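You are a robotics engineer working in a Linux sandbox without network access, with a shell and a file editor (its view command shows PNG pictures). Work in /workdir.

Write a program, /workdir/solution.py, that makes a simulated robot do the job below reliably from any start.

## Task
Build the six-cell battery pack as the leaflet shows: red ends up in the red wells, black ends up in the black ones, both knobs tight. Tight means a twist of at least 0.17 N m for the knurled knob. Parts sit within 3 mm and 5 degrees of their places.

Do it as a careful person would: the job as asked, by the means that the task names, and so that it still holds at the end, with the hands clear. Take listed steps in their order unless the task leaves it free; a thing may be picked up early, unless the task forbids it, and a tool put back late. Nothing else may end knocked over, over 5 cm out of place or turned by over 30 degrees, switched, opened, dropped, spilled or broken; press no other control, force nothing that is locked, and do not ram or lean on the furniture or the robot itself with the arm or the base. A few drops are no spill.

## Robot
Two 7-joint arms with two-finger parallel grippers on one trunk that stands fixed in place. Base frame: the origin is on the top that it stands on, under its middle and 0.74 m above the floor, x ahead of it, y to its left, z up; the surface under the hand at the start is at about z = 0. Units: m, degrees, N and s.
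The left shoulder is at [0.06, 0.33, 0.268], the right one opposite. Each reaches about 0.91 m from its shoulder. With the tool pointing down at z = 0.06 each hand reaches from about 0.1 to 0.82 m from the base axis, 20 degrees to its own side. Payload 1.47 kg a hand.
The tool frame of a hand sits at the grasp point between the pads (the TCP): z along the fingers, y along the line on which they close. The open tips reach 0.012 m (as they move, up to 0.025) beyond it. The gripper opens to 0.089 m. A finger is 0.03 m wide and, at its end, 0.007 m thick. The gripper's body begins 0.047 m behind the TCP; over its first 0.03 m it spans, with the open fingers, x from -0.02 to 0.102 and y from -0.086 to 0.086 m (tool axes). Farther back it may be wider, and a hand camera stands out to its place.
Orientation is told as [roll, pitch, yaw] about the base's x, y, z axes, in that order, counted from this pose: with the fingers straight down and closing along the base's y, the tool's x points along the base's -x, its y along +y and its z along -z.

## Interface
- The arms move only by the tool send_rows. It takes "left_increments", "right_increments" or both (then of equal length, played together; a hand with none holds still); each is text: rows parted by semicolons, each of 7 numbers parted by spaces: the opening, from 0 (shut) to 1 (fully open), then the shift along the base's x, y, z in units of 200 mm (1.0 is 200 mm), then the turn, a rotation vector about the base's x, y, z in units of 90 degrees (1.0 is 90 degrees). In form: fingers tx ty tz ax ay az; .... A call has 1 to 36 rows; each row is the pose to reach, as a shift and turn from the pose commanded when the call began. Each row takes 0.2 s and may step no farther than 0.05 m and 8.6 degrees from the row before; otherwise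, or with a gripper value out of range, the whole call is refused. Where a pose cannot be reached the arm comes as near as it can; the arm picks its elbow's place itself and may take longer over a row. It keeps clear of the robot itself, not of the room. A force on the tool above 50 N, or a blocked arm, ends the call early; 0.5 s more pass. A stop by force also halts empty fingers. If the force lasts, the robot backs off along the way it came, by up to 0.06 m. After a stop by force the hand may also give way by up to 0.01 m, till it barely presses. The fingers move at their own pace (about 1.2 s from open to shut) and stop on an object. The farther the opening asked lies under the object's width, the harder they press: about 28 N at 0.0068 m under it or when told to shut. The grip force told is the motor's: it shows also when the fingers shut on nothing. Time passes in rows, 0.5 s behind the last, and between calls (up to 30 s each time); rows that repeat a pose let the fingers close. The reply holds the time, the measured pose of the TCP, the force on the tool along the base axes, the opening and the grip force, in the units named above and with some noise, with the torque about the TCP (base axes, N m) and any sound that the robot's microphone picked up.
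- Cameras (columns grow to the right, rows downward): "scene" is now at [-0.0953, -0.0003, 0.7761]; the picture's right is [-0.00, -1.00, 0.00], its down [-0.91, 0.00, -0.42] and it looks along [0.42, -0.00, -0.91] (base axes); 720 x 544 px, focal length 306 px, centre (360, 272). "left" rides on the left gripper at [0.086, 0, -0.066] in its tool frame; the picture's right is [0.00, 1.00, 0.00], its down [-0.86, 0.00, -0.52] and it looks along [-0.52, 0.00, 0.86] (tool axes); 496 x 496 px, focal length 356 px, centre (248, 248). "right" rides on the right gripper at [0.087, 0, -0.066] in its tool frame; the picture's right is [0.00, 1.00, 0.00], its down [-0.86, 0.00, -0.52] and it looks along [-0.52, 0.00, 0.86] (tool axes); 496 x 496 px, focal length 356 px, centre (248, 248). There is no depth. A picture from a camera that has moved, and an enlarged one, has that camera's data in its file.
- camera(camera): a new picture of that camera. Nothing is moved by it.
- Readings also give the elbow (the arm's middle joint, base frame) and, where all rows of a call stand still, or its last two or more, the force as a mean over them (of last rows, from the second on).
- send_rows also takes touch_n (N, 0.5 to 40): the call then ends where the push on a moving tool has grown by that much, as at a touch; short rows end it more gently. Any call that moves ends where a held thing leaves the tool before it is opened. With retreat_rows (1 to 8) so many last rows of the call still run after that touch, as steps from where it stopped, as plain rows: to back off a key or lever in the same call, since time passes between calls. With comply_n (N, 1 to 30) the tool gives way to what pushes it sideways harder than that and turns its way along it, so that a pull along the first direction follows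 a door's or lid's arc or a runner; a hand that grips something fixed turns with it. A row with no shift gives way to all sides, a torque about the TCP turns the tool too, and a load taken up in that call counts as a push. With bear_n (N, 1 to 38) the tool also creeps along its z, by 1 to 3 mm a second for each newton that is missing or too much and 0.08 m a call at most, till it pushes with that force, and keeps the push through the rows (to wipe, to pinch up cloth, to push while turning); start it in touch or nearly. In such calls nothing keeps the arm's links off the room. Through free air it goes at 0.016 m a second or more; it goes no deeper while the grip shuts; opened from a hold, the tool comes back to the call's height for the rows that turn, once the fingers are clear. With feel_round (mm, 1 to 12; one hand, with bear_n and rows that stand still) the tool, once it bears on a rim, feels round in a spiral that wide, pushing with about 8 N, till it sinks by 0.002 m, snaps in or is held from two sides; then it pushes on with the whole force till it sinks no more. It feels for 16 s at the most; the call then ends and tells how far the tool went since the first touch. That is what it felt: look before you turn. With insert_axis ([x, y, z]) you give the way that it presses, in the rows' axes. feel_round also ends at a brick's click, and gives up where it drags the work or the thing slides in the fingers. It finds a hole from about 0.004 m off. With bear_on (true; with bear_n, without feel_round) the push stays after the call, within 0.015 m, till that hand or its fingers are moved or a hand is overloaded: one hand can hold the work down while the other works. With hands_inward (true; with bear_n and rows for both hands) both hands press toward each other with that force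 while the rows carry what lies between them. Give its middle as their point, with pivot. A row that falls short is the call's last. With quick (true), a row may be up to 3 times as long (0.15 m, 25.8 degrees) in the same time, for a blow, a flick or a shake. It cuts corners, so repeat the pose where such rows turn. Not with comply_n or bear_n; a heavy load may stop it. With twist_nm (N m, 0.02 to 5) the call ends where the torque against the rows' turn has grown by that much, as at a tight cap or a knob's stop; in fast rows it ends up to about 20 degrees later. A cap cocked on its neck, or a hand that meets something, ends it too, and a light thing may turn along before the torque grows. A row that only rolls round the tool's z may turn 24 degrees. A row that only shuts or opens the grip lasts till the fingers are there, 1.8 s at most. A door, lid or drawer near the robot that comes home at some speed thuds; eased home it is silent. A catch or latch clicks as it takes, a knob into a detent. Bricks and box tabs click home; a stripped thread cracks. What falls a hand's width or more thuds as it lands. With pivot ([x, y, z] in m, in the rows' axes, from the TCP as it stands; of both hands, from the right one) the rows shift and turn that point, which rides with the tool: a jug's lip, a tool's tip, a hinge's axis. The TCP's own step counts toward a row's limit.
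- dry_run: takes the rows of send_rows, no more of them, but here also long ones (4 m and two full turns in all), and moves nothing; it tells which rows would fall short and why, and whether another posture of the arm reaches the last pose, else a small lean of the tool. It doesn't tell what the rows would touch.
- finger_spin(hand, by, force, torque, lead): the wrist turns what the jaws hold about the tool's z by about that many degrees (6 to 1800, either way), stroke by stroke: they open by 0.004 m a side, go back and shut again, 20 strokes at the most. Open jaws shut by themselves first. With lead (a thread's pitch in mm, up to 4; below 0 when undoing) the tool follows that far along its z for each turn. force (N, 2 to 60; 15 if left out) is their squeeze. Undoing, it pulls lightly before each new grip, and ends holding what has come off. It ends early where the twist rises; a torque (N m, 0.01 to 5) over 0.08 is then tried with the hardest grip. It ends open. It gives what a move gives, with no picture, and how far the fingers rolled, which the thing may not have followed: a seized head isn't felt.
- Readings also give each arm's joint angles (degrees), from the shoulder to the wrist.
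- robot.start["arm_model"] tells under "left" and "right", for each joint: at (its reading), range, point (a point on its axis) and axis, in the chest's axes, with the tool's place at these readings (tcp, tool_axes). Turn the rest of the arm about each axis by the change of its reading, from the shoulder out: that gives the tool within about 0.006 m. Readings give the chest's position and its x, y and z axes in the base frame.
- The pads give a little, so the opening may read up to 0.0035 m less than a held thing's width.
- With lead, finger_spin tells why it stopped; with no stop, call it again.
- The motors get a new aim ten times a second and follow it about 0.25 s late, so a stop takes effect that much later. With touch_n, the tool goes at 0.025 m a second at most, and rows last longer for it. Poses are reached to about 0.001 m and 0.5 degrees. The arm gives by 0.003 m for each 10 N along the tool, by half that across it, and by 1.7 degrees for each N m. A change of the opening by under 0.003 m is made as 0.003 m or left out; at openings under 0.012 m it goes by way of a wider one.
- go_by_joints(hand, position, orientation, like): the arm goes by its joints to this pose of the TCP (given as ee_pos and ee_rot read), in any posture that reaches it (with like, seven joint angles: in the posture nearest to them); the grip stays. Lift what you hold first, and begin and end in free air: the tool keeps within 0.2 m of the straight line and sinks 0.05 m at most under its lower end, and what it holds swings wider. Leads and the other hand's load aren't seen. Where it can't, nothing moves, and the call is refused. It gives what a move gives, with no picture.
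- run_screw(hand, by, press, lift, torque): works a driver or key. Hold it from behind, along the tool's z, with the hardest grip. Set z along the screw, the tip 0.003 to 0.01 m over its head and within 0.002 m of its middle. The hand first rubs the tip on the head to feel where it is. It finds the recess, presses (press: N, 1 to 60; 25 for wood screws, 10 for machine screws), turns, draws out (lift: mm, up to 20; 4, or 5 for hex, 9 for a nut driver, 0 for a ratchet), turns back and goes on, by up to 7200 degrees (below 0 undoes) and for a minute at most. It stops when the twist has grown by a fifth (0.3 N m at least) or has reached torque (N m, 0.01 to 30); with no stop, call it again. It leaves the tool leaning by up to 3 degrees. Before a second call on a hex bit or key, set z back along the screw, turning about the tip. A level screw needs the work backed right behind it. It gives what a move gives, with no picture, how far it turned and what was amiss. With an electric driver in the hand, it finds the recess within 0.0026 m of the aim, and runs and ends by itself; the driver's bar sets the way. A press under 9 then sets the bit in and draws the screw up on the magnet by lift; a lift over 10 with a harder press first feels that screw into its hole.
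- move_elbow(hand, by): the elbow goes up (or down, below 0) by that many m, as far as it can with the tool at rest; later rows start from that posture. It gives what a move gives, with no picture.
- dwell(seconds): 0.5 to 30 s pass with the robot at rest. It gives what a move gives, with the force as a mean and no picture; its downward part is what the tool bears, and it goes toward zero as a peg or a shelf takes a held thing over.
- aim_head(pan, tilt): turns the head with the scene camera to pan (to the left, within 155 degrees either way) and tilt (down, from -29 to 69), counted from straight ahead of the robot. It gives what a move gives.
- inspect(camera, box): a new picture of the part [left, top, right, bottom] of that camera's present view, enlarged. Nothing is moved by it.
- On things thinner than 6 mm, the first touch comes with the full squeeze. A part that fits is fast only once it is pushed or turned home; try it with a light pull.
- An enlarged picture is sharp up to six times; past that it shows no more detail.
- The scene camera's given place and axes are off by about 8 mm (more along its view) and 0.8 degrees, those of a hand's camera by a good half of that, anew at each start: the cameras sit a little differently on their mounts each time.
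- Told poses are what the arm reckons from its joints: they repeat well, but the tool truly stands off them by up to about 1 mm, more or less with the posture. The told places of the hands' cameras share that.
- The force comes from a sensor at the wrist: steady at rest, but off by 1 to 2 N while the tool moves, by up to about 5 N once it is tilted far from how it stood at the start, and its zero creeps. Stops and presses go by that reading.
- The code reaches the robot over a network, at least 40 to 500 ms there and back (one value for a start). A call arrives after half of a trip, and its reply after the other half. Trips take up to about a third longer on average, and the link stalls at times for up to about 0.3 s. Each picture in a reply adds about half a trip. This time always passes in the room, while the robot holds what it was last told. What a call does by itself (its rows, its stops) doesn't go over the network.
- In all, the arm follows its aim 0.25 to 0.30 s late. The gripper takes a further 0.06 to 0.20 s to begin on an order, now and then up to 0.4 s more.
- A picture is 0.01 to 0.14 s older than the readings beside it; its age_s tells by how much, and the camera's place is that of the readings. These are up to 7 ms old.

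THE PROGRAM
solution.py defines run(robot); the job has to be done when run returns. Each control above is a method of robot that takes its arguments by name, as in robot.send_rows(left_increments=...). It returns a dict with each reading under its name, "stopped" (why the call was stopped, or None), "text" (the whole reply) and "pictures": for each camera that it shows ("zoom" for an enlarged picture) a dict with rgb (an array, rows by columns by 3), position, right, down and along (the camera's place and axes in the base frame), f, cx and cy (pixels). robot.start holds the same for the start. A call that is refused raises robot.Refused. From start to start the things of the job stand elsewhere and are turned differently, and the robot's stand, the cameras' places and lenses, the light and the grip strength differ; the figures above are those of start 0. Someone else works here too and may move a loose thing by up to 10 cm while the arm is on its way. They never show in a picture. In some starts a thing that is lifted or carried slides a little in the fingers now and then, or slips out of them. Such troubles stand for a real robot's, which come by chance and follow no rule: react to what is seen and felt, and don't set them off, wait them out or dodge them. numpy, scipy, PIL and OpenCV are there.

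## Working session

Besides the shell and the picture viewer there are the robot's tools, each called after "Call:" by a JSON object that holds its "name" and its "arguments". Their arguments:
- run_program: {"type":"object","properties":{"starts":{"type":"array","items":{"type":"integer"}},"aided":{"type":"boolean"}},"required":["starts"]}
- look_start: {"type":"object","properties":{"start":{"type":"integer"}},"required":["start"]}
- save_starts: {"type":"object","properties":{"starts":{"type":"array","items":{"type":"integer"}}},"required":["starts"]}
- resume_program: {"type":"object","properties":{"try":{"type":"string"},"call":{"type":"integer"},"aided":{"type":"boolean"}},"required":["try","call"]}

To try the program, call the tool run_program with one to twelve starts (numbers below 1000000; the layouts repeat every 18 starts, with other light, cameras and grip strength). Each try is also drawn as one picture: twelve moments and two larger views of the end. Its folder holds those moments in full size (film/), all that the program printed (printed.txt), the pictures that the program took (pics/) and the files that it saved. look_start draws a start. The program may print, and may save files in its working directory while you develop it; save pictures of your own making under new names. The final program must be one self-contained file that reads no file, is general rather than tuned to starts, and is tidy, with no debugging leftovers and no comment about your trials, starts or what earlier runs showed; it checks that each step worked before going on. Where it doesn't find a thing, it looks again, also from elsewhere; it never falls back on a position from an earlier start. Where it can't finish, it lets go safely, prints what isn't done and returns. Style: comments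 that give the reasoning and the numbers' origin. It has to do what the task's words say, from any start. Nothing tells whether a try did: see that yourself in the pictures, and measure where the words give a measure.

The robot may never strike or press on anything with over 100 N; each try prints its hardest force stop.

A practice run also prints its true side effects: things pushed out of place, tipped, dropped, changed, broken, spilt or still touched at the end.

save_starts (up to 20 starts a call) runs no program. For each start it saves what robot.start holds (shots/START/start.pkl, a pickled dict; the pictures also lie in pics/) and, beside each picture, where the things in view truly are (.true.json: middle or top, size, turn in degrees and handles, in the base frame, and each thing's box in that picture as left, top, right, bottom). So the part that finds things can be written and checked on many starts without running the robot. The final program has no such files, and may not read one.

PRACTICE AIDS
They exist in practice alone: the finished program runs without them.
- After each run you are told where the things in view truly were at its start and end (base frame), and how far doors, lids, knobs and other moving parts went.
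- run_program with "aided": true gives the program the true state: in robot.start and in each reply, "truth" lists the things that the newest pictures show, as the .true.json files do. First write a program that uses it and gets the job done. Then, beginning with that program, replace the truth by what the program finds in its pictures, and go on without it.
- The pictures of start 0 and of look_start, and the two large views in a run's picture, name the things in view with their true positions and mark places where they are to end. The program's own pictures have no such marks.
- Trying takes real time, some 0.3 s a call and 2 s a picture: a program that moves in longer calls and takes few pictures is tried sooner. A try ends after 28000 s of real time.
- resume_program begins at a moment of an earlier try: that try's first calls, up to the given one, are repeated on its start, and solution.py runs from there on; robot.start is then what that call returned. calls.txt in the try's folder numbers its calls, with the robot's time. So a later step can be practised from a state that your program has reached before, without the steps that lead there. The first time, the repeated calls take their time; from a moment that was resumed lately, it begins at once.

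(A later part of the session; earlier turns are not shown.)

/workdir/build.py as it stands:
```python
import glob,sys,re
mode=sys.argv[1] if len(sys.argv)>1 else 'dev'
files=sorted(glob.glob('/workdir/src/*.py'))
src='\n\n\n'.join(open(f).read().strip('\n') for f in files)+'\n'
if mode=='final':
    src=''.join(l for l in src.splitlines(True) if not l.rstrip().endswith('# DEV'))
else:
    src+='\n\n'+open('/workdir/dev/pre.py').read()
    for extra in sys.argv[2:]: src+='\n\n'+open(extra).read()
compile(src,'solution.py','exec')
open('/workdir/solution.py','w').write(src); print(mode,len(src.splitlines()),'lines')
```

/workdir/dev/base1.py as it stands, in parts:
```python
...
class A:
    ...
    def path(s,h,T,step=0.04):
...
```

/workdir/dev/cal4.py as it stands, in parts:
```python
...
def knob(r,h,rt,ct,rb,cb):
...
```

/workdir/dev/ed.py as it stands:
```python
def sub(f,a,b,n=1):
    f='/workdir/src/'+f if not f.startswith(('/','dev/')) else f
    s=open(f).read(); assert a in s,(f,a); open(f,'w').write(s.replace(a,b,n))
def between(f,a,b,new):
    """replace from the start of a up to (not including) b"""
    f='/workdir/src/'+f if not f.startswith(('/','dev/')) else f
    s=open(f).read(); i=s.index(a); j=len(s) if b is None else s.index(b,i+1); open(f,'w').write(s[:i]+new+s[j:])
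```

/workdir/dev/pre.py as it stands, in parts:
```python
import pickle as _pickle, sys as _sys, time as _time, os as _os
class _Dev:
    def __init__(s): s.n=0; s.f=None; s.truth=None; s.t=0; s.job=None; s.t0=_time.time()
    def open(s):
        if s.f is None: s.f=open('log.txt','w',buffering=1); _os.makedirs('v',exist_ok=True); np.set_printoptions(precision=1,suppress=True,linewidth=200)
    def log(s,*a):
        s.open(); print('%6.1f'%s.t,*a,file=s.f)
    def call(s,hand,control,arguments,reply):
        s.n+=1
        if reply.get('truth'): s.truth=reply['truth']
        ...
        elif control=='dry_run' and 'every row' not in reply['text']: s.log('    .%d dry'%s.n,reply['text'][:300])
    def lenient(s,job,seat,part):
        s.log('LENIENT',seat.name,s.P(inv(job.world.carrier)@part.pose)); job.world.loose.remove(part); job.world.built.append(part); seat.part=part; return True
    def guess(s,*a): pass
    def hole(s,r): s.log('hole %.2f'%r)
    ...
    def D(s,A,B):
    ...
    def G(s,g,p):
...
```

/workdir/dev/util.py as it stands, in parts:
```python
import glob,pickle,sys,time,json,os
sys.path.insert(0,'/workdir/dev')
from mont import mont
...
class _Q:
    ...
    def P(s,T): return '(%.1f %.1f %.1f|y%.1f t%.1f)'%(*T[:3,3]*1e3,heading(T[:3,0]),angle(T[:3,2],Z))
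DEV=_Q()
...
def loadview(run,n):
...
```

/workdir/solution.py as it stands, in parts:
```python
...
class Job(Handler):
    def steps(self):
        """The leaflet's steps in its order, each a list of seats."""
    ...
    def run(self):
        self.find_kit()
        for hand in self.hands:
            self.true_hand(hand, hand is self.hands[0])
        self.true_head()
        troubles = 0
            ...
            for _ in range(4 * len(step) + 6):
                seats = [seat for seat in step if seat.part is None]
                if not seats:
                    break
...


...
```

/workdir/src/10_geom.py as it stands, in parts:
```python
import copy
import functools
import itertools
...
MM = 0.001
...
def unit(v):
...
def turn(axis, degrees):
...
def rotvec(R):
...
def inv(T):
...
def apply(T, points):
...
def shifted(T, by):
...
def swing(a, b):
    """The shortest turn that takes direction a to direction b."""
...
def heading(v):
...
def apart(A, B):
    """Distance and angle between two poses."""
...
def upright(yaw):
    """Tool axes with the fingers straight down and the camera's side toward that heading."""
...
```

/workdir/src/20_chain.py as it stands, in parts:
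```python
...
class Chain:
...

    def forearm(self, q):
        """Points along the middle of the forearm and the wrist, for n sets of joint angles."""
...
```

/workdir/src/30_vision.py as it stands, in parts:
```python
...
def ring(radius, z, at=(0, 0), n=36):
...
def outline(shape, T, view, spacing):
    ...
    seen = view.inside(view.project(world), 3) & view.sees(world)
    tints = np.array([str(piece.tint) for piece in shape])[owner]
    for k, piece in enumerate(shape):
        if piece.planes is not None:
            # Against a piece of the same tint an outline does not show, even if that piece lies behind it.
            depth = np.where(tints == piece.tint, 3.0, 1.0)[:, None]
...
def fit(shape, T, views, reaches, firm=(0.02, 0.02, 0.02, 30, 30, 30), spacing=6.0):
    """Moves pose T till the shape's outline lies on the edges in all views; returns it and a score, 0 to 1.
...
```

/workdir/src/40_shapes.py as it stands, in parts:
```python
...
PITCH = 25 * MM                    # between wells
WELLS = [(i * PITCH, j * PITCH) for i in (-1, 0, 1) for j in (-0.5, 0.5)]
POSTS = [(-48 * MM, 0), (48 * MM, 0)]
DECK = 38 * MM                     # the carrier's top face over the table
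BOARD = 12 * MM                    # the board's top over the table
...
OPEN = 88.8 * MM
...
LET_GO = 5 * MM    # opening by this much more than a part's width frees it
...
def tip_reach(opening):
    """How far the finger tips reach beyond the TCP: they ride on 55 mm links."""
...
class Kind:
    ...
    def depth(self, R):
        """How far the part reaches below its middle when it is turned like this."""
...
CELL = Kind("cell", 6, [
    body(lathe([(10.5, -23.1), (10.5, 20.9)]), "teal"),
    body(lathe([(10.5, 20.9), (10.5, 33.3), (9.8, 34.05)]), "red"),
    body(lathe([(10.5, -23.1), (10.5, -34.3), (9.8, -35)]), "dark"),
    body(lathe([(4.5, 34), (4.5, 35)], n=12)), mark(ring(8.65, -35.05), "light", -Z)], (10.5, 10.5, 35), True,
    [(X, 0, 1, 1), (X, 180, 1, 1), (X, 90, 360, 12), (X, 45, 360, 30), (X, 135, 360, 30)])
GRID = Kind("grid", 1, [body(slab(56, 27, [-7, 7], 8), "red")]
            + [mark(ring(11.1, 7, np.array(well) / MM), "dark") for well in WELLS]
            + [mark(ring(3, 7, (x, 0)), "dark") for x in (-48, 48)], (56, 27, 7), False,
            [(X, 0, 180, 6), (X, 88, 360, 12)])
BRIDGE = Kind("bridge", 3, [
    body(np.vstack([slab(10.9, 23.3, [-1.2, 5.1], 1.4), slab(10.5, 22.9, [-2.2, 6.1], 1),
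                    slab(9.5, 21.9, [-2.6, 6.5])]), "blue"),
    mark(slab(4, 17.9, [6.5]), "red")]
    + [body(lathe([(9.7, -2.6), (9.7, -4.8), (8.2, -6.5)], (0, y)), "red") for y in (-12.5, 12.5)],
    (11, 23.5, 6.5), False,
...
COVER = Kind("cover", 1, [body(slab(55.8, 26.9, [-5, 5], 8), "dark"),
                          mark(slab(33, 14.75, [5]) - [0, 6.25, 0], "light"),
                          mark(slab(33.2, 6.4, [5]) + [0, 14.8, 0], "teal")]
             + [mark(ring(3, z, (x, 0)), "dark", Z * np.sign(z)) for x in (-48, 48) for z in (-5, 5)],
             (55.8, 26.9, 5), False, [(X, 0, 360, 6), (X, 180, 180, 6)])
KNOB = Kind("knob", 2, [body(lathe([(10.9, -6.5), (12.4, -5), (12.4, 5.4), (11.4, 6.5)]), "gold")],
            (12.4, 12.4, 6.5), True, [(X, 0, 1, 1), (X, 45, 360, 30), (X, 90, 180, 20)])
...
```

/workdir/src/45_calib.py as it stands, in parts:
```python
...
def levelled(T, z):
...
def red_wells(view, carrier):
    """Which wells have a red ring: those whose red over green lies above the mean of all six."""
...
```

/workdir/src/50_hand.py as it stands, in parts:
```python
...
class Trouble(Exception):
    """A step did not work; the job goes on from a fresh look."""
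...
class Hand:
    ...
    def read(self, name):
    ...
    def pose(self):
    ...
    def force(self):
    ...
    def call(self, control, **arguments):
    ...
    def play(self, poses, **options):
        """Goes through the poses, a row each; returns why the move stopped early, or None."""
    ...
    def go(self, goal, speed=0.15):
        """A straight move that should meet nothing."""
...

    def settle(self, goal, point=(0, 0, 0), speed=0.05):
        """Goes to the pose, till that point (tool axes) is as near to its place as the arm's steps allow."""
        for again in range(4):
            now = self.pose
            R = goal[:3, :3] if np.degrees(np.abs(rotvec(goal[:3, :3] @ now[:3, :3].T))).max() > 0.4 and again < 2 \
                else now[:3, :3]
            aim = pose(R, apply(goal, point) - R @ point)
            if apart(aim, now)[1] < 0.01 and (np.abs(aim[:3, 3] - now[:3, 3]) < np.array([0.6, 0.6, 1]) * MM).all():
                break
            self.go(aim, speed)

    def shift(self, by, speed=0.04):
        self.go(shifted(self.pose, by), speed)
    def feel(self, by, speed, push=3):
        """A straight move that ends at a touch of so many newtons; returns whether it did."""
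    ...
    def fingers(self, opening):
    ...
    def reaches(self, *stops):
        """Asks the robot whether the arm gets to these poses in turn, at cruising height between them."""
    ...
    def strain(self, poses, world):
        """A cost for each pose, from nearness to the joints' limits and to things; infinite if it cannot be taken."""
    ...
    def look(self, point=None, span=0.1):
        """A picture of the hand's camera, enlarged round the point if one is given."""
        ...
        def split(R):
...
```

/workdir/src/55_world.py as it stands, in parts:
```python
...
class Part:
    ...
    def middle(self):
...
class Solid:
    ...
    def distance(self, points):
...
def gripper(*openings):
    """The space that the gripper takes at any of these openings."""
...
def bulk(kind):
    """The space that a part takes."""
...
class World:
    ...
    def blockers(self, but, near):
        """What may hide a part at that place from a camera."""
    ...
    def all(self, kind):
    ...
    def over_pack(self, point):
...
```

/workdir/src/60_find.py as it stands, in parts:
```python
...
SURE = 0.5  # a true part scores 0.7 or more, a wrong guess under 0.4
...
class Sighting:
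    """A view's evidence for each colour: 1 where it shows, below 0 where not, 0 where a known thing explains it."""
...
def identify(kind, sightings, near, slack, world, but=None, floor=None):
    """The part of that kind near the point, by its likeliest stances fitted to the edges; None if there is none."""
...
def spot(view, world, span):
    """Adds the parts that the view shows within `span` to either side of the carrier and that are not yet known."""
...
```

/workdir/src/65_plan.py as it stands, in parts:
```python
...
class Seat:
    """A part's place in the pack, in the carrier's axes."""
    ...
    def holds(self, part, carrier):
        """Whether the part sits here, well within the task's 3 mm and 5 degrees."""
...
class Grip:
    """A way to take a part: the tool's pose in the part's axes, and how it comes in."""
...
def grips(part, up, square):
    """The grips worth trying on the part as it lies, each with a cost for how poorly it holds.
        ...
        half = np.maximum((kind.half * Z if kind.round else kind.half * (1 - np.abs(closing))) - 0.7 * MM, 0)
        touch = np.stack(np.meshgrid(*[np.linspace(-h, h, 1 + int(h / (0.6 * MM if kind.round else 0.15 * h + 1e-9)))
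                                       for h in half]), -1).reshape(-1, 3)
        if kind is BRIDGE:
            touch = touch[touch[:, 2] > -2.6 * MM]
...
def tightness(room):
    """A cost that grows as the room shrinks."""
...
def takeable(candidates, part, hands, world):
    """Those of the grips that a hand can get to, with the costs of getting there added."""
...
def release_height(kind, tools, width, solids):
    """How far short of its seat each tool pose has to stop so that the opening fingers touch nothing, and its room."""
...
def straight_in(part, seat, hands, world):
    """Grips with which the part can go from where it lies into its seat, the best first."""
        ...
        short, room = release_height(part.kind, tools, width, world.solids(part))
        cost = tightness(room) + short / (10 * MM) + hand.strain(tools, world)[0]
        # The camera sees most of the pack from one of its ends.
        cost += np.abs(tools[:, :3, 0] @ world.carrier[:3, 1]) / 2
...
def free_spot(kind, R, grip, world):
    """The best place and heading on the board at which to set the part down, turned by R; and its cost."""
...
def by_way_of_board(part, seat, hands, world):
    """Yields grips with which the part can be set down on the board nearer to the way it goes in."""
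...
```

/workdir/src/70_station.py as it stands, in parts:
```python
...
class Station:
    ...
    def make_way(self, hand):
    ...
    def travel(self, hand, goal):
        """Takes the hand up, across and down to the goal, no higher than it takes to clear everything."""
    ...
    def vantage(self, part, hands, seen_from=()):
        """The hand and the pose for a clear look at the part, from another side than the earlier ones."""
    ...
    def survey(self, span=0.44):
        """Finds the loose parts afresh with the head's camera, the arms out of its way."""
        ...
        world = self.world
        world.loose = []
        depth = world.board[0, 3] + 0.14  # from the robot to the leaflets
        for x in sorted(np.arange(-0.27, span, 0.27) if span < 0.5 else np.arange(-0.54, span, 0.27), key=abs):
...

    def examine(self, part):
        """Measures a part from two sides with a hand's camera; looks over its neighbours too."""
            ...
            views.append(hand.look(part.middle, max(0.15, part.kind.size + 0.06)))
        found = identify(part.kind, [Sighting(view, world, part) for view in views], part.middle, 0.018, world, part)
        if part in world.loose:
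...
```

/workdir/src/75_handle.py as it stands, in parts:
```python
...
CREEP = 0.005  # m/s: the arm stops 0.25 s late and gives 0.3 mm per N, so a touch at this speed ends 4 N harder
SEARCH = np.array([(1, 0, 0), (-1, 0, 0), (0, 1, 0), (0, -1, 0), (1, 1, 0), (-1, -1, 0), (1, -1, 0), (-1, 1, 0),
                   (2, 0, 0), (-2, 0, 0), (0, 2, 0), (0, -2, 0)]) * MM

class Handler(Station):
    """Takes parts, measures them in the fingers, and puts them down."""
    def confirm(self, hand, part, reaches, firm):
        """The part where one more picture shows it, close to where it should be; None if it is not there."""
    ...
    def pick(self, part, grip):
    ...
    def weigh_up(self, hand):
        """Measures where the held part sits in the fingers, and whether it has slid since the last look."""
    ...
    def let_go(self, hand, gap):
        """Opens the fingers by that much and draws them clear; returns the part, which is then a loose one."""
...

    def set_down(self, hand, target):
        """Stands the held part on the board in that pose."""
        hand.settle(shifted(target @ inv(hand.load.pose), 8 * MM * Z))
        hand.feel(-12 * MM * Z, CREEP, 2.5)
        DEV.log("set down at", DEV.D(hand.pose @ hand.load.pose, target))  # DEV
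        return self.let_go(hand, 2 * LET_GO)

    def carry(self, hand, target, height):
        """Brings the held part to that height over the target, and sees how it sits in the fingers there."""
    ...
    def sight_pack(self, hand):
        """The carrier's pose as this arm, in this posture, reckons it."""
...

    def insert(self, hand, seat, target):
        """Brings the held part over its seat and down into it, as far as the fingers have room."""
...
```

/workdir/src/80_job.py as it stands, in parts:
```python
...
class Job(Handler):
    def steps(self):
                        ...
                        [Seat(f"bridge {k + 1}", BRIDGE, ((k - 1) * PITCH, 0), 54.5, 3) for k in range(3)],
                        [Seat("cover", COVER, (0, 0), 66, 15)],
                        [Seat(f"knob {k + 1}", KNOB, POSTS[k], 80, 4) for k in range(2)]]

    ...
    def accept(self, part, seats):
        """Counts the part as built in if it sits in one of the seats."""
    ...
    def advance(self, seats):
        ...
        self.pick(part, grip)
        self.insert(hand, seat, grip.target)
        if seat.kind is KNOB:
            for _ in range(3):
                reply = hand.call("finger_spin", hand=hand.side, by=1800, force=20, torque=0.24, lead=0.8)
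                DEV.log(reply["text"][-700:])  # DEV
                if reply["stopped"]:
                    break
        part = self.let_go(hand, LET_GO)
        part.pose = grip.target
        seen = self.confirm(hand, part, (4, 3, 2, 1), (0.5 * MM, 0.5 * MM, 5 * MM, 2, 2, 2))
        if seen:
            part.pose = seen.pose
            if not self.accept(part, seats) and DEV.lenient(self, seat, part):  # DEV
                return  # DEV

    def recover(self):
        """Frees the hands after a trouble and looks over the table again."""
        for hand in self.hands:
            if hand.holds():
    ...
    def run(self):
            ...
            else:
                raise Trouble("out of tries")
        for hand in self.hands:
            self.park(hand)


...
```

View /tmp/v.png

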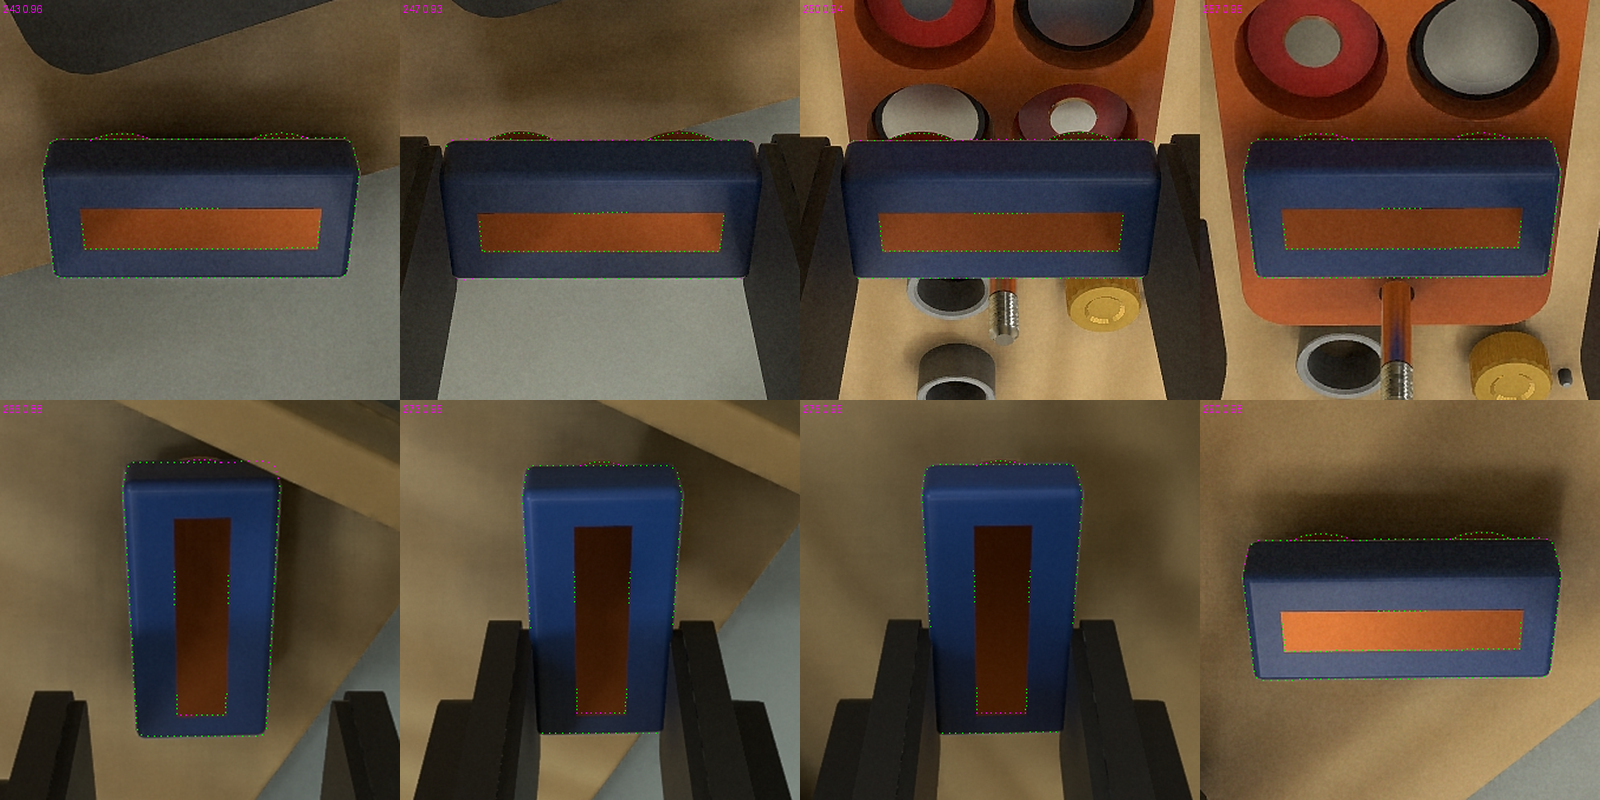

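```bash
cd /workdir && python3 - <<'E'
import pickle
d=pickle.load(open('shots/17/start.pkl','rb'))
print([(k,v) for k,v in d.items() if 'allow' in k], list(d.keys()))
E
grep -h "allow" runs/00[2-6]*/printed.txt | head -3; cp -r src /tmp/src_bak1
python3 - <<'E'
import sys; sys.path.insert(0,'/workdir/dev')
from ed import *
sub('30_vision.py','''    tints = np.array([str(piece.tint) for piece in shape])[owner]
    for k, piece in enumerate(shape):
        if piece.planes is not None:
            # Against a piece of the same tint an outline does not show''','''    tints = np.array([str(piece.tint) if piece.facing is None else "" for piece in shape])[owner]
    for k, piece in enumerate(shape):
        if piece.planes is not None:
            # Against a body of the same tint a body's outline does not show''')
f='65_plan.py'
between(f,'        touch = np.stack','        if kind is BRIDGE','''        spacing = (1 if kind.round else 2) * MM
        touch = np.array(list(itertools.product(*(np.linspace(-h, h, 1 + int(2 * h / spacing)) for h in half))))
''')
sub(f,'''        cost = tightness(room) + short / (10 * MM) + hand.strain(tools, world)[0]
''','''        strain, q = hand.strain(tools, world)
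        cost = tightness(room) + short / (10 * MM) + strain
        if part.kind is KNOB:  # its thread is to be started in one turn of the wrist
            cost += np.maximum(0, 250 - hand.chain.wind(q[:, 6])) / 40
''')
sub('20_chain.py','''    def forearm(''','''    def wind(self, last_joint):
        """How far the wrist can still turn the tool clockwise about its z."""
        return self.range[6, 1] - np.sign(self.axes[6] @ self.tool[:3, 2]) * last_joint

    def forearm(''')
between('50_hand.py','    def settle(','    def shift(','''    def settle(self, goal, point=(0, 0, 0), speed=0.05):
        """Goes to the pose, till that point (tool axes) is as near to its place as the arm's steps allow."""
        for again in range(3):
            now = self.pose
            turned = again < 2 and np.degrees(np.abs(rotvec(goal[:3, :3] @ now[:3, :3].T))).max() > 0.35
            R = (goal if turned else now)[:3, :3]
            aim = pose(R, apply(goal, point) - R @ point)
            if not turned and (np.abs(aim[:3, 3] - now[:3, 3]) < np.array([0.6 + 0.1 * again] * 2 + [1]) * MM).all():
                break
            self.go(aim, speed)

''')
f='75_handle.py'
between(f,'SEARCH = ','class Handler','''# Offsets at which a part that does not go in is tried again, the nearest first: mm along x and y, and degrees.
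SEARCH = sorted(itertools.product(range(-2, 3), range(-2, 3), (0, -0.5, 0.5)),
                key=lambda s: np.hypot(s[0], s[1]) + 2.4 * abs(s[2]))


''')
between(f,'    def insert(',None,'''    def line_up(self, hand, seat, target):
        """Brings the held part to 3 mm over the mouth of its seat; returns the tool's pose with the part seated."""
        world, kind, load = self.world, seat.kind, hand.load
        entry = max(seat.mouth, world.top - target[2, 3] + kind.half[2] if kind is CELL else 0)
        end = -seat.up * kind.half[2] * Z  # the end that goes in first
        self.carry(hand, target, entry + 10 * MM)
        if entry > seat.mouth + 10 * MM:  # it passes between other cells, 4 mm from each
            hand.settle(shifted(target @ inv(load.pose), (entry + 5 * MM) * Z), apply(load.pose, end))
            if hand.feel((seat.mouth + 3 * MM - entry) * Z, 0.02, 3.5):
                raise Trouble(f"the {kind.name} met something above its place")
            self.weigh_up(hand)
        goal = self.sight_pack(hand) @ inv(world.carrier) @ target @ inv(load.pose)
        hand.settle(shifted(goal, (seat.mouth + 3 * MM) * Z), apply(load.pose, end), 0.02)
        DEV.log("miss", (apply(hand.pose @ load.pose, end) - apply(goal @ load.pose, end))[:2] / MM, DEV.D(hand.pose, goal))  # DEV
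        return goal

    def insert(self, hand, seat, target):
        """Lowers the held part into its seat, as far as the fingers have room; feels for the way where it catches."""
        goal = self.line_up(hand, seat, target)
        short = release_height(seat.kind, (target @ inv(hand.load.pose))[None], hand.width, self.world.solids())[0][0]
        first, free = hand.pose, hand.force
        at, untried = SEARCH[0], [s for s in SEARCH[1:] if not (seat.kind.round and s[2])]
        for _ in range(24):
            hand.feel((goal[2, 3] + (short or -3 * MM) - hand.pose[2, 3]) * Z, CREEP)
            DEV.log("peck", at, "short %d left %.1f" % (short / MM, (hand.pose[2, 3] - goal[2, 3]) / MM), DEV.D(hand.pose, first))  # DEV
            if hand.pose[2, 3] - goal[2, 3] < short + min(2.5 * MM, seat.mouth / 2):
                return
            # Press with about 6 N: a chamfer then leads the part in, or at least tells which way to go.
            hand.shift(-2 * MM * Z, CREEP)
            push = hand.force - free
            DEV.log("press", push, np.array(hand.read("moment")) * 100)  # DEV
            if push[2] > 2.5:
                hint = (*np.add(at[:2], np.round(unit(push[:2]))), at[2])
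                at = untried.pop(untried.index(hint) if np.hypot(*push[:2]) > 0.8 and hint in untried else 0)
                hand.shift(4 * MM * Z, 0.02)
                hand.go(pose(turn(Z, at[2]) @ first[:3, :3], (*first[:2, 3] + np.array(at[:2]) * MM, hand.pose[2, 3])))
        raise Trouble(f"the {seat.kind.name} does not go in")

    def start_thread(self, hand, seat, target):
        """Sets the held knob on its stud and turns it till a light pull shows that the thread has taken."""
        self.line_up(hand, seat, target)
        first = hand.pose
        for at in [s for s in SEARCH if not s[2]][:9]:
            hand.settle(shifted(first, np.array(at) * MM), speed=0.02)
            above, free = hand.pose, hand.force
            if not hand.feel(-8 * MM * Z, CREEP):
                raise Trouble("the knob missed its stud")
            hand.shift(-1 * MM * Z, CREEP)
            DEV.log("stud", at, DEV.D(hand.pose @ hand.load.pose, target), hand.force - free)  # DEV
            angles = np.arange(7, min(300, hand.chain.wind(hand.read("joint angles")[6]) - 15), 7)
            turns = [hand.load.pose @ pose(turn(Z, -a)) @ inv(hand.load.pose) for a in angles]
            stop = hand.play([hand.pose @ T for T in turns])
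            DEV.log("turned", angles[-1], hand.force - free, stop)  # DEV
            hand.shift(2 * MM * Z, CREEP)
            pull = free[2] - hand.force[2]
            DEV.log("pull", pull)  # DEV
            if stop is None and pull > 2:
                hand.shift(-1 * MM * Z, CREEP)
                return
            hand.shift(3 * MM * Z, CREEP)
            hand.play([above @ T for T in turns[::-1]])
        raise Trouble("the knob's thread does not take")

    def run_down(self, hand, axis):
        """Spins the knob between the fingers till it is tight; `axis` is a point on its stud."""
        for _ in range(8):  # it has six turns to go
            reply = hand.call("finger_spin", hand=hand.side, by=720, force=20, torque=TIGHT, lead=LEAD / MM)
            hand.asked = hand.opening
            if reply["stopped"]:
                if "rose to the torque" in reply["stopped"]:
                    return
                raise Trouble(f"the knob could not be turned: {reply['stopped']}")
            # The strokes leave the tool leaning by a degree or so.
            hand.settle(pose(upright(heading(hand.pose[:3, 0])), (*axis[:2], hand.pose[2, 3])), speed=0.02)
        raise Trouble("the knob does not get tight")

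    def tighten(self, knob):
        """Takes a knob that is already on its stud and runs it down."""
        world = self.world
        plans = takeable(grips(knob, 1, True), knob, self.hands, world)
        if not plans:
            raise Trouble("the knob on the stud cannot be reached")
        grip = plans[0]
        hand, hand.asked = grip.hand, grip.opening
        self.travel(hand, shifted(knob.pose @ grip.tool, grip.way_out))
        seen = self.confirm(hand, knob, *ON_PACK)
        if seen is None:
            raise Trouble("the knob is not on its stud")
        hand.settle(shifted(levelled(seen.pose, seen.middle[2]) @ grip.tool, grip.way_out))
        if hand.feel(-grip.way_out, 0.015, 3.5):
            raise Trouble("a finger met something beside the knob")
        self.run_down(hand, seen.middle)
        hand.shift(grip.way_out)
        return hand

    def drag(self, part):
        """Slides a part that the fingers cannot get round to where it has more room, with their tips on its top."""
        world = self.world
        top = apply(part.pose, part.kind.points)[:, 2].max()
        solids = [thing for thing in world.solids(part) if thing.distance(part.middle + 0.2 * X * [0, 0, 0]) > 0]
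        raise Trouble("todo")
''')
sub(f,'class Handler','''TIGHT = 0.25   # N m: the task asks for 0.17, and the wrist's sensor is off by a few hundredths
LEAD = 0.8 * MM  # M5
ON_PACK = (4, 3, 2, 1), (0.5 * MM, 0.5 * MM, 5 * MM, 2, 2, 2)  # for confirm(): wells and studs fix all but the height


class Handler''')
sub(f,"key=lambda s: np.hypot(s[0], s[1]) + 2.4 * abs(s[2]))\n\n\n","key=lambda s: np.hypot(s[0], s[1]) + 2.4 * abs(s[2]))\n")
f='80_job.py'
between(f,'        self.insert(hand, seat, grip.target)','    def recover','''        if seat.kind is KNOB:
            self.start_thread(hand, seat, grip.target)
            axis = (hand.pose @ hand.load.pose)[:3, 3]
            part, hand.load = Part(KNOB, grip.target), None
            world.loose.append(part)
            self.run_down(hand, axis)
            hand.shift(20 * MM * Z)
        else:
            self.insert(hand, seat, grip.target)
            part = self.let_go(hand, LET_GO)
            part.pose = grip.target
        seen = self.confirm(hand, part, *ON_PACK)
        if seen:
            part.pose = seen.pose
            self.accept(part, seats)

''')
sub(f,"POSTS[k], 80, 4)","POSTS[k], 77, 5)")
sub(f,"(0, 0), 66, 15)","(0, 0), 65.5, 15)")
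sub(f,'''                raise Trouble("out of tries")
''','''                raise Trouble("out of tries")
        for seat in step:
            self.tighten(seat.part)
''')
E
cd /workdir; export OMP_NUM_THREADS=1; cat > dev/t.py <<'E'
from util import *
run='013_start17'
L=[l.split() for l in open(f'runs/{run}/log.txt')]
V=[]
for l in L:
    if len(l)>2 and l[2]=='view': V.append(int(l[1][1:]))
    if l[1:3]==['examined','bridge']:
        vs=[loadview(run,n) for n in V[-2:]]; w=vs[0].world; c=np.array([float(l[3][1:]),float(l[4]),18])*MM
        p=min(w.loose,key=lambda p:np.linalg.norm(p.middle-c))
        DEV.guess=lambda k,n,b: print(b and (DEV.P(b.pose),b.score))
        q=identify(BRIDGE,[Sighting(v,w,p) for v in vs],p.middle,0.018,w,p); print('  ',q and DEV.P(q.pose))
E
python3 dev/t.py; python3 dev/plan.py 008_start17 008_start7 008_start10 008_start3 008_start12; grep -n "DIRECT knob" -B2 runs/013_start17/log.txt | cut -c1-120 | head -4; grep -n "DONE cover" -B2 runs/013_start17/log.txt | cut -c1-100
```

```text
[] ['stopped', 'text', 'time', 'left_ee_pos', 'left_ee_rot', 'left_ft_force', 'left_moment', 'left_opening', 'left_grasp_force', 'left_joint angles', 'left_elbow', 'right_ee_pos', 'right_ee_rot', 'right_ft_force', 'right_moment', 'right_opening', 'right_grasp_force', 'right_joint angles', 'right_elbow', 'chest position', 'chest axes', 'head pan, tilt', 'pictures', 'arm_model']
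right joints allow a turn about the tool's z of: [350.0, -30.0]
('(239.1 17.6 18.5|y160.2 t0.7)', np.float64(0.9227799227799228))
   (239.2 17.6 18.5|y160.2 t0.0)
('(432.0 -155.8 18.3|y116.5 t0.6)', np.float64(0.7946768060836502))
   (431.9 -155.8 18.3|y116.5 t0.0)
('(275.9 -140.6 18.6|y129.4 t0.6)', np.float64(0.953125))
   (276.0 -140.6 18.6|y129.4 t0.0)
('(398.0 1.0 18.0|y149.9 t1.7)', np.float64(0.8104838709677419))
   (398.1 0.9 18.3|y149.9 t0.0)
008_start17
008_start7
   grid (380.1 -181.7 19.4|y95.4 t0.0) STAGE NONE 1.1s
   bridge (165.2 -159.3 10.8|y174.2 t55.4) STAGE l c11.1 w47 gap6 lean+0/+0 yaw174 -> (350 -129 t11) lean+43/+0 yaw60 0.9s
008_start10
   bridge (256.1 -16.4 17.9|y132.5 t5.9) direct l c4.4 w22 gap6 lean+0/+5 yaw-137 -> (320 20 t0) lean+0/+0 yaw0 0.2s
   bridge (212.6 -212.7 11.4|y-7.9 t90.0) STAGE l c12.6 w47 gap6 lean-9/+0 yaw177 -> (400 -59 t24) lean+56/+0 yaw60 0.6s
   knob (223.3 229.7 13.6|y-90.1 t46.8) STAGE r c10.8 w24 gap6 lean+0/+0 yaw0 -> (340 -159 t11) lean-34/+0 yaw60 2.3s
008_start3
   cell (137.3 232.4 11.0|y-94.0 t90.3) STAGE r c8.5 w21 gap6 lean-10/+0 yaw-4 -> (309 -240 t89) lean-10/+0 yaw10 4.0s
   bridge (178.7 -25.8 15.3|y-97.9 t30.1) STAGE r c6.7 w22 gap6 lean+0/+8 yaw172 -> (349 -79 t11) lean+17/+0 yaw89 2.1s
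008_start12
   cell (193.8 106.6 10.1|y-93.4 t90.2) STAGE l c9.9 w21 gap6 lean+40/+0 yaw-3 -> (259 249 t0) lean-50/+0 yaw33 1.1s
   bridge (264.0 -355.9 11.5|y-86.9 t90.0) STAGE r c8.9 w47 gap6 lean-29/+0 yaw-83 -> (398 -131 t24) lean+35/+0 yaw60 0.9s
514- 740.1 examined knob (282.7 276.0 18.5|y-2.9 t0.0) 0.99 was (282.4 277.0 18.8|y0.1 t0.0)
515- 746.0     .374 l send_rows x21  (280.9 729.7 300.2|y45.3 t179.6) op 88.8 g 0 F [-0.3  0.4 -0.2] M [-6. -3. -2.] q [
516: 746.0 DIRECT knob r c8.2 w24 gap6 at[ 0.  0. 22.] lean+0/+0 yaw135 -> (318 168 t0) lean+0/+0 yaw92
--
499- 724.3     .365 view left
500- 724.3 confirm d[-0.5  0.  -0.5] r[-0.1 -0.1 -0.1] 0.98
501: 724.3 DONE cover (-0.0 -0.5 65.5|y-0.1 t0.1)
```

```bash
cd /workdir && python3 - <<'E'
import sys; sys.path.insert(0,'/workdir/dev')
from ed import *
f='75_handle.py'
between(f,'    def drag(',None,'''    def drag(self, part):
        """Slides a part that the fingers cannot get round to where it has more room, with their tips on its top."""
        world, kind = self.world, part.kind
        floor = world.floor(part.middle)
        others = world.solids(part)[2 if floor else 1:]
        slides = ring(20 * MM, 0, n=16)
        slides = slides[[world.floor(part.middle + 2 * slide) == floor for slide in slides]]
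        rooms = np.array([bulk(kind).room([shifted(part.pose, share * slide) for slide in slides], others, 0.03)
                          for share in (0, 0.3, 0.6, 1)])
        slide = slides[np.argmax(rooms[-1] + 3 * rooms.min(0))]
        height = part.middle[2] + kind.depth(-part.pose[:3, :3]) + tip_reach(0)
        tools = np.array([pose(upright(yaw), (*part.middle[:2], height)) for yaw in range(0, 360, 30)])
        room = np.minimum(gripper(0).room(tools, others), gripper(0).room([shifted(T, slide) for T in tools], others))
        costs = np.array([hand.strain(tools, world)[0] + tightness(room) for hand in self.hands])
        if world.over_pack(part.middle) or np.isinf(costs.min()):
            raise Trouble(f"the {kind.name} cannot be taken where it lies")
        hand, tool = self.hands[costs.min(1).argmin()], tools[costs.min(0).argmin()]
        hand.asked = 0
        self.travel(hand, shifted(tool, 8 * MM * Z))
        if hand.feel(-13 * MM * Z, CREEP):
            hand.shift(-2 * MM * Z, CREEP)
            hand.shift(slide, 0.01)
            DEV.log("dragged", slide / MM, hand.force)  # DEV
            part.pose = shifted(part.pose, slide / 2)
        hand.shift(20 * MM * Z)
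''')
between(f,'    def set_down(','    def carry(','''    def set_down(self, hand, target):
        """Lowers the held part from over the target till it touches the board, and leaves it there."""
        hand.settle(shifted(target @ inv(hand.load.pose), 15 * MM * Z))
        hand.feel(-20 * MM * Z, CREEP, 2.5)
        DEV.log("set down at", DEV.D(hand.pose @ hand.load.pose, target))  # DEV
        self.let_go(hand, 2 * LET_GO)

''')
f='70_station.py'
sub(f,"        world.loose = []\n","        world.loose = [part for part in world.loose if world.over_pack(part.middle)]  # too hidden to find again\n")
between(f,'    def examine(','        found = identify','''    def look_round(self, part, span):
        """Two pictures of the part from different sides, by the hand that sees it best."""
        hands, views = self.hands, []
        for _ in range(2):
            hand, goal = self.vantage(part, hands, [view.eye for view in views])
            hands, hand.asked = [hand], OPEN
            self.travel(hand, goal)
            views.append(hand.look(part.middle, span))
        return views

    def search(self, kind):
        """Looks for a part that the head's camera does not show: farther out, then from above with the hands."""
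        world = self.world

        def found():
            return any(part.kind is kind for part in world.loose)

        self.survey()
        if not found():
            self.survey(0.8)
        for x, y in itertools.product((0, -0.2, 0.2, -0.4, 0.4), (0.1, -0.08)):
            if found():
                return
            place = Part(GRID, world.board @ pose(None, (x, y, BOARD - DECK)))
            with contextlib.suppress(Trouble):
                for view in self.look_round(place, 1.0):
                    spot(view, world, 0.8)

    def examine(self, part):
        """Measures a part from two sides with a hand's camera; looks over its neighbours too."""
        world, views = self.world, self.look_round(part, max(0.15, part.kind.size + 0.06))
''')
sub('10_geom.py','import copy\n','import contextlib\nimport copy\n')
E
cat > src/80_job.py <<'E'
# ---------------------------------------------------------------- the job

class Job(Handler):
    """Builds the pack step by step, checks each part, and starts afresh from a look after any trouble."""

    def __init__(self, robot):
        super().__init__(robot)
        self.steps = []
        self.tight = False

    def leaflet(self):
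        """The leaflet's steps in its order, each a list of seats. Heights in mm over the carrier's top face."""
        cells = [[Seat(f"the cell in well {k + 1}", CELL, WELLS[k], 13, 22, flip=not red)
                  for k in range(6) if self.red_wells[k] == red] for red in (True, False)]
        return cells + [[Seat("the grid", GRID, (0, 0), 44.5, 38)],
                        [Seat(f"bridge {k + 1}", BRIDGE, ((k - 1) * PITCH, 0), 54.5, 3) for k in range(3)],
                        [Seat("the cover", COVER, (0, 0), 65.5, 15)],
                        [Seat(f"knob {k + 1}", KNOB, POSTS[k], 77, 5) for k in range(2)]]

    def choose(self, seat):
        """The loose part to see to next: one left on the pack, else the one that lies most as the seat wants it."""
        world = self.world
        if not any(part.kind is seat.kind for part in world.loose):
            self.search(seat.kind)
        parts = [part for part in world.loose if part.kind is seat.kind]
        if not parts:
            raise Trouble(f"no {seat.kind.name} was found")
        return max(parts, key=lambda part: 9 * world.over_pack(part.middle) + seat.up * part.pose[2, 2]
                   - 0.5 * sum(np.linalg.norm(part.middle - place) < 0.02 for place in self.vexing))

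    def in_reach(self, plans, part):
        """The first of the planned grips that the robot itself says it can carry out."""
        for grip in itertools.islice(plans, 12):
            self.make_way(grip.hand)
            if grip.hand.reaches(part.pose @ grip.tool, grip.target @ grip.tool):
                return grip
        return None

    def accept(self, part, seats):
        """Counts the part as built in if it sits in one of the seats."""
        for seat in seats:
            if seat.holds(part, self.world.carrier):
                self.world.loose.remove(part)
                self.world.built.append(part)
                seat.part = part
                DEV.log("DONE", seat.name, DEV.P(inv(self.world.carrier) @ part.pose))  # DEV
                return True
        return False

    def advance(self, seats):
        """Moves one part: into the first of these empty seats, or to where it can be taken for that."""
        world, seat = self.world, seats[0]
        self.in_work = self.choose(seat)
        part = self.examine(self.in_work)
        if self.accept(part, seats):
            return
        if part.kind is KNOB and part.tilt < 8 and any(
                apart(part.pose, world.carrier @ s.pose)[0] < s.mouth + 2 * MM for s in seats):
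            self.tighten(part)
            return
        grip = self.in_reach(straight_in(part, seat, self.hands, world), part)
        if grip is None:
            self.stage(part, seat)
            return
        DEV.log("DIRECT", DEV.G(grip, part))  # DEV
        hand = grip.hand
        self.pick(part, grip)
        if seat.kind is KNOB:
            part = self.screw_on(hand, seat, grip.target)
        else:
            self.insert(hand, seat, grip.target)
            part = self.let_go(hand, LET_GO)
        part.pose = grip.target
        seen = self.confirm(hand, part, *ON_PACK)
        if seen:
            part.pose = seen.pose
            self.accept(part, seats)

    def stage(self, part, seat):
        """Sets a part that cannot go straight in down on the board, better turned or with more room round it."""
        grip = self.in_reach(by_way_of_board(part, seat, self.hands, self.world), part)
        if grip is None:
            self.drag(part)
            return
        DEV.log("STAGE", DEV.G(grip, part))  # DEV
        self.pick(part, grip)
        self.carry(grip.hand, grip.target, 15 * MM)
        self.set_down(grip.hand, grip.target)

    def review(self, seats):
        """Looks at the pack from two sides; a part that is not in its seat counts as a loose one again."""
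        world = self.world
        views = self.look_round(Part(GRID, shifted(world.carrier, (world.top - DECK) * Z)), 0.17)
        for seat in [seat for seat in seats if seat.part]:
            part = seat.part
            for view in views:
                view.blockers = world.blockers(part, part.middle)
            part.pose, score = fit(part.kind.shape, part.pose, views, (3, 2, 1.5, 1), (3 * MM,) * 3 + (3,) * 3)
            DEV.log("review", seat.name, DEV.P(inv(world.carrier) @ part.pose), "%.2f" % score)  # DEV
            if score < SURE or not seat.holds(part, world.carrier):
                world.built.remove(part)
                world.loose.append(part)
                seat.part = None

    def free_hands(self):
        """Sets down what a hand still holds."""
        for hand in self.hands:
            if hand.holds():
                grip = Grip(inv(hand.load.pose), hand.width, 0)
                grip.hand, R = hand, (hand.pose @ hand.load.pose)[:3, :3]
                k = np.abs(R[2]).argmax()
                for R in (swing(R[:, k], np.sign(R[2, k]) * Z) @ R, R):
                    cost, target = free_spot(hand.load.kind, R, grip, self.world)
                    if np.isfinite(cost):
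                        self.travel(hand, shifted(target @ grip.tool, 15 * MM * Z))
                        self.set_down(hand, target)
                        break
                else:
                    raise Trouble(f"there is no room to set the {hand.load.kind.name} down")
            hand.load = None

    def recover(self, seats):
        """Frees the hands after a trouble and looks over the table again."""
        world = self.world
        if self.in_work:
            self.vexing.append(self.in_work.middle)
        fell_in = any(hand.load and not hand.holds() and world.over_pack(hand.pose[:3, 3]) for hand in self.hands)
        self.free_hands()
        self.survey()
        if fell_in and not any(world.over_pack(part.middle) for part in world.loose):
            world.loose.append(Part(seats[0].kind, world.carrier @ seats[0].pose))

    def do_step(self, step):
        upset = False
        self.survey()
        # A part may take a drag, two turns by way of the board and its insertion; the rest is for troubles.
        for _ in range(6 * len(step) + 12):
            seats, self.in_work = [seat for seat in step if seat.part is None], None
            try:
                if upset:
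                    self.recover(seats)
                    upset = False
                if seats:
                    self.advance(seats)
                    continue
                self.review(step)
                if all(seat.part for seat in step):
                    return
            except Trouble as trouble:
                print(f"Trying again: {trouble}.")
                DEV.trouble(trouble)  # DEV
                upset = True
        raise Trouble(f"a {step[0].kind.name} could not be put in")

    def build(self):
        self.vexing = []
        retry(self.find_kit)
        for hand in self.hands:
            retry(self.true_hand, hand, hand is self.hands[0])
        retry(self.true_head)
        self.steps = self.leaflet()
        for step in self.steps:
            self.do_step(step)
        # Tightening one knob takes load off the other, so each is tried once more.
        for seat in self.steps[-1]:
            retry(self.tighten, seat.part)
        self.tight = True
        DEV.end(self)  # DEV

    def finish(self):
        """Leaves the hands empty and clear, and tells what is not done."""
        for action in (self.free_hands, *(functools.partial(self.park, hand) for hand in self.hands)):
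            try:
                retry(action)
            except Trouble as trouble:
                print(f"While clearing the hands: {trouble}.")
        missing = [seat.name for step in self.steps for seat in step if seat.part is None]
        if self.tight and not missing:
            print("The pack is built and both knobs are tight.")
        else:
            print("Not done:", ", ".join(missing) or ("the last check of the knobs" if self.steps else "the whole pack"))


def retry(action, *arguments):
    """Tries the action up to three times."""
    for _ in range(2):
        try:
            return action(*arguments)
        except Trouble as trouble:
            print(f"Trying again: {trouble}.")
            DEV.trouble(trouble)  # DEV
    return action(*arguments)


def run(robot):
    job = Job(robot)
    try:
        job.build()
    except Trouble as trouble:
        print(f"Stopped: {trouble}.")
        DEV.log("GAVE UP", trouble)  # DEV
    job.finish()
E
python3 - <<'E'
import sys; sys.path.insert(0,'/workdir/dev')
from ed import *
sub('75_handle.py','''    def run_down(''','''    def screw_on(self, hand, seat, target):
        """Screws the held knob onto its stud; returns it as a loose part, still to be checked."""
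        self.start_thread(hand, seat, target)
        knob, hand.load = Part(KNOB, hand.pose @ hand.load.pose), None
        self.world.loose.append(knob)
        self.run_down(hand, knob.middle)
        hand.shift(20 * MM * Z)
        return knob

    def run_down(''')
sub('75_handle.py',"        hand.shift(grip.way_out)\n        return hand\n","        hand.shift(grip.way_out)\n")
sub('80_job.py',"            seats, self.in_work = [seat for seat in step if seat.part is None], None\n","            seats = [seat for seat in step if seat.part is None]\n")
sub('80_job.py',"        self.vexing = []\n","")
sub('80_job.py',"        self.tight = False\n","        self.tight = False\n        self.in_work = None  # the part last chosen\n        self.vexing = []     # places where a part gave trouble; others are tried first\n")
between('dev/pre.py','    def lenient','    def guess','''    def trouble(s,t):
        s.log('TROUBLE',t); s.nt=getattr(s,'nt',0)+1
        if s.nt>9: raise SystemExit
    def end(s,job): pass
''')
open('dev/pre.py','a').write('''
print=lambda *a,**k: DEV.log('PRINT',*a) if not str(a[0]).startswith('Trying') else None
_run=run
def run(robot):
    try: _run(robot)
    except SystemExit: DEV.log('ABORT')
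    except Exception:
        import traceback; DEV.log('CRASH',traceback.format_exc())
    DEV.log('END cpu %.0f real %.0f'%(_time.process_time(),_time.time()-DEV.t0))
''')
sub('dev/pre.py',"s.open(); print('%6.1f'%s.t,*a,file=s.f)","s.open(); _print('%6.1f'%s.t,*a,file=s.f)")
sub('dev/pre.py',"class _Dev:","_print=print\nclass _Dev:")
E
cat > dev/exp_torque.py <<'E'
def _end(job):
    for seat in job.steps[-1][:1]:
        knob=seat.part; grip=takeable(grips(knob,1,True),knob,job.hands,job.world)[0]; h=grip.hand; h.asked=grip.opening
        job.travel(h,shifted(knob.pose@grip.tool,grip.way_out)); h.shift(-grip.way_out); 
        m0=h.read('moment')[2]; h.fingers(0); T=h.pose
        for a in list(range(1,14,1))+[20,30]:
            h.play([T@pose(turn(Z,-a))]*3); DEV.log('UNDO',a,'%.3f'%(h.read('moment')[2]-m0))
        for a in [20,10,5,3,0,-3,-6,-9,-12,-16,-20,-25,-30,-35,-40]:
            h.go(T@pose(turn(Z,-a))); DEV.log('REDO',a,'%.3f'%(h.read('moment')[2]-m0))
        h.fingers(grip.opening); h.shift(grip.way_out)
DEV.end=_end
E
cat > dev/sum.sh <<'E'
#!/bin/bash
# summary of runs: dev/sum.sh 014
for d in /workdir/runs/$1_*; do L=$d/log.txt; echo "== $(basename $d): done $(grep -c ' DONE' $L) pecks $(grep -c ' peck' $L) stage $(grep -c ' STAGE' $L) $(tail -1 $L)"; grep -E "${2:-TROUBLE|CRASH|GAVE|ABORT|Error|dragged|PRINT N}" $L | cut -c1-${3:-170}; done
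E
chmod +x dev/sum.sh; python3 build.py dev dev/exp_torque.py
```

```text
dev 2115 lines
```

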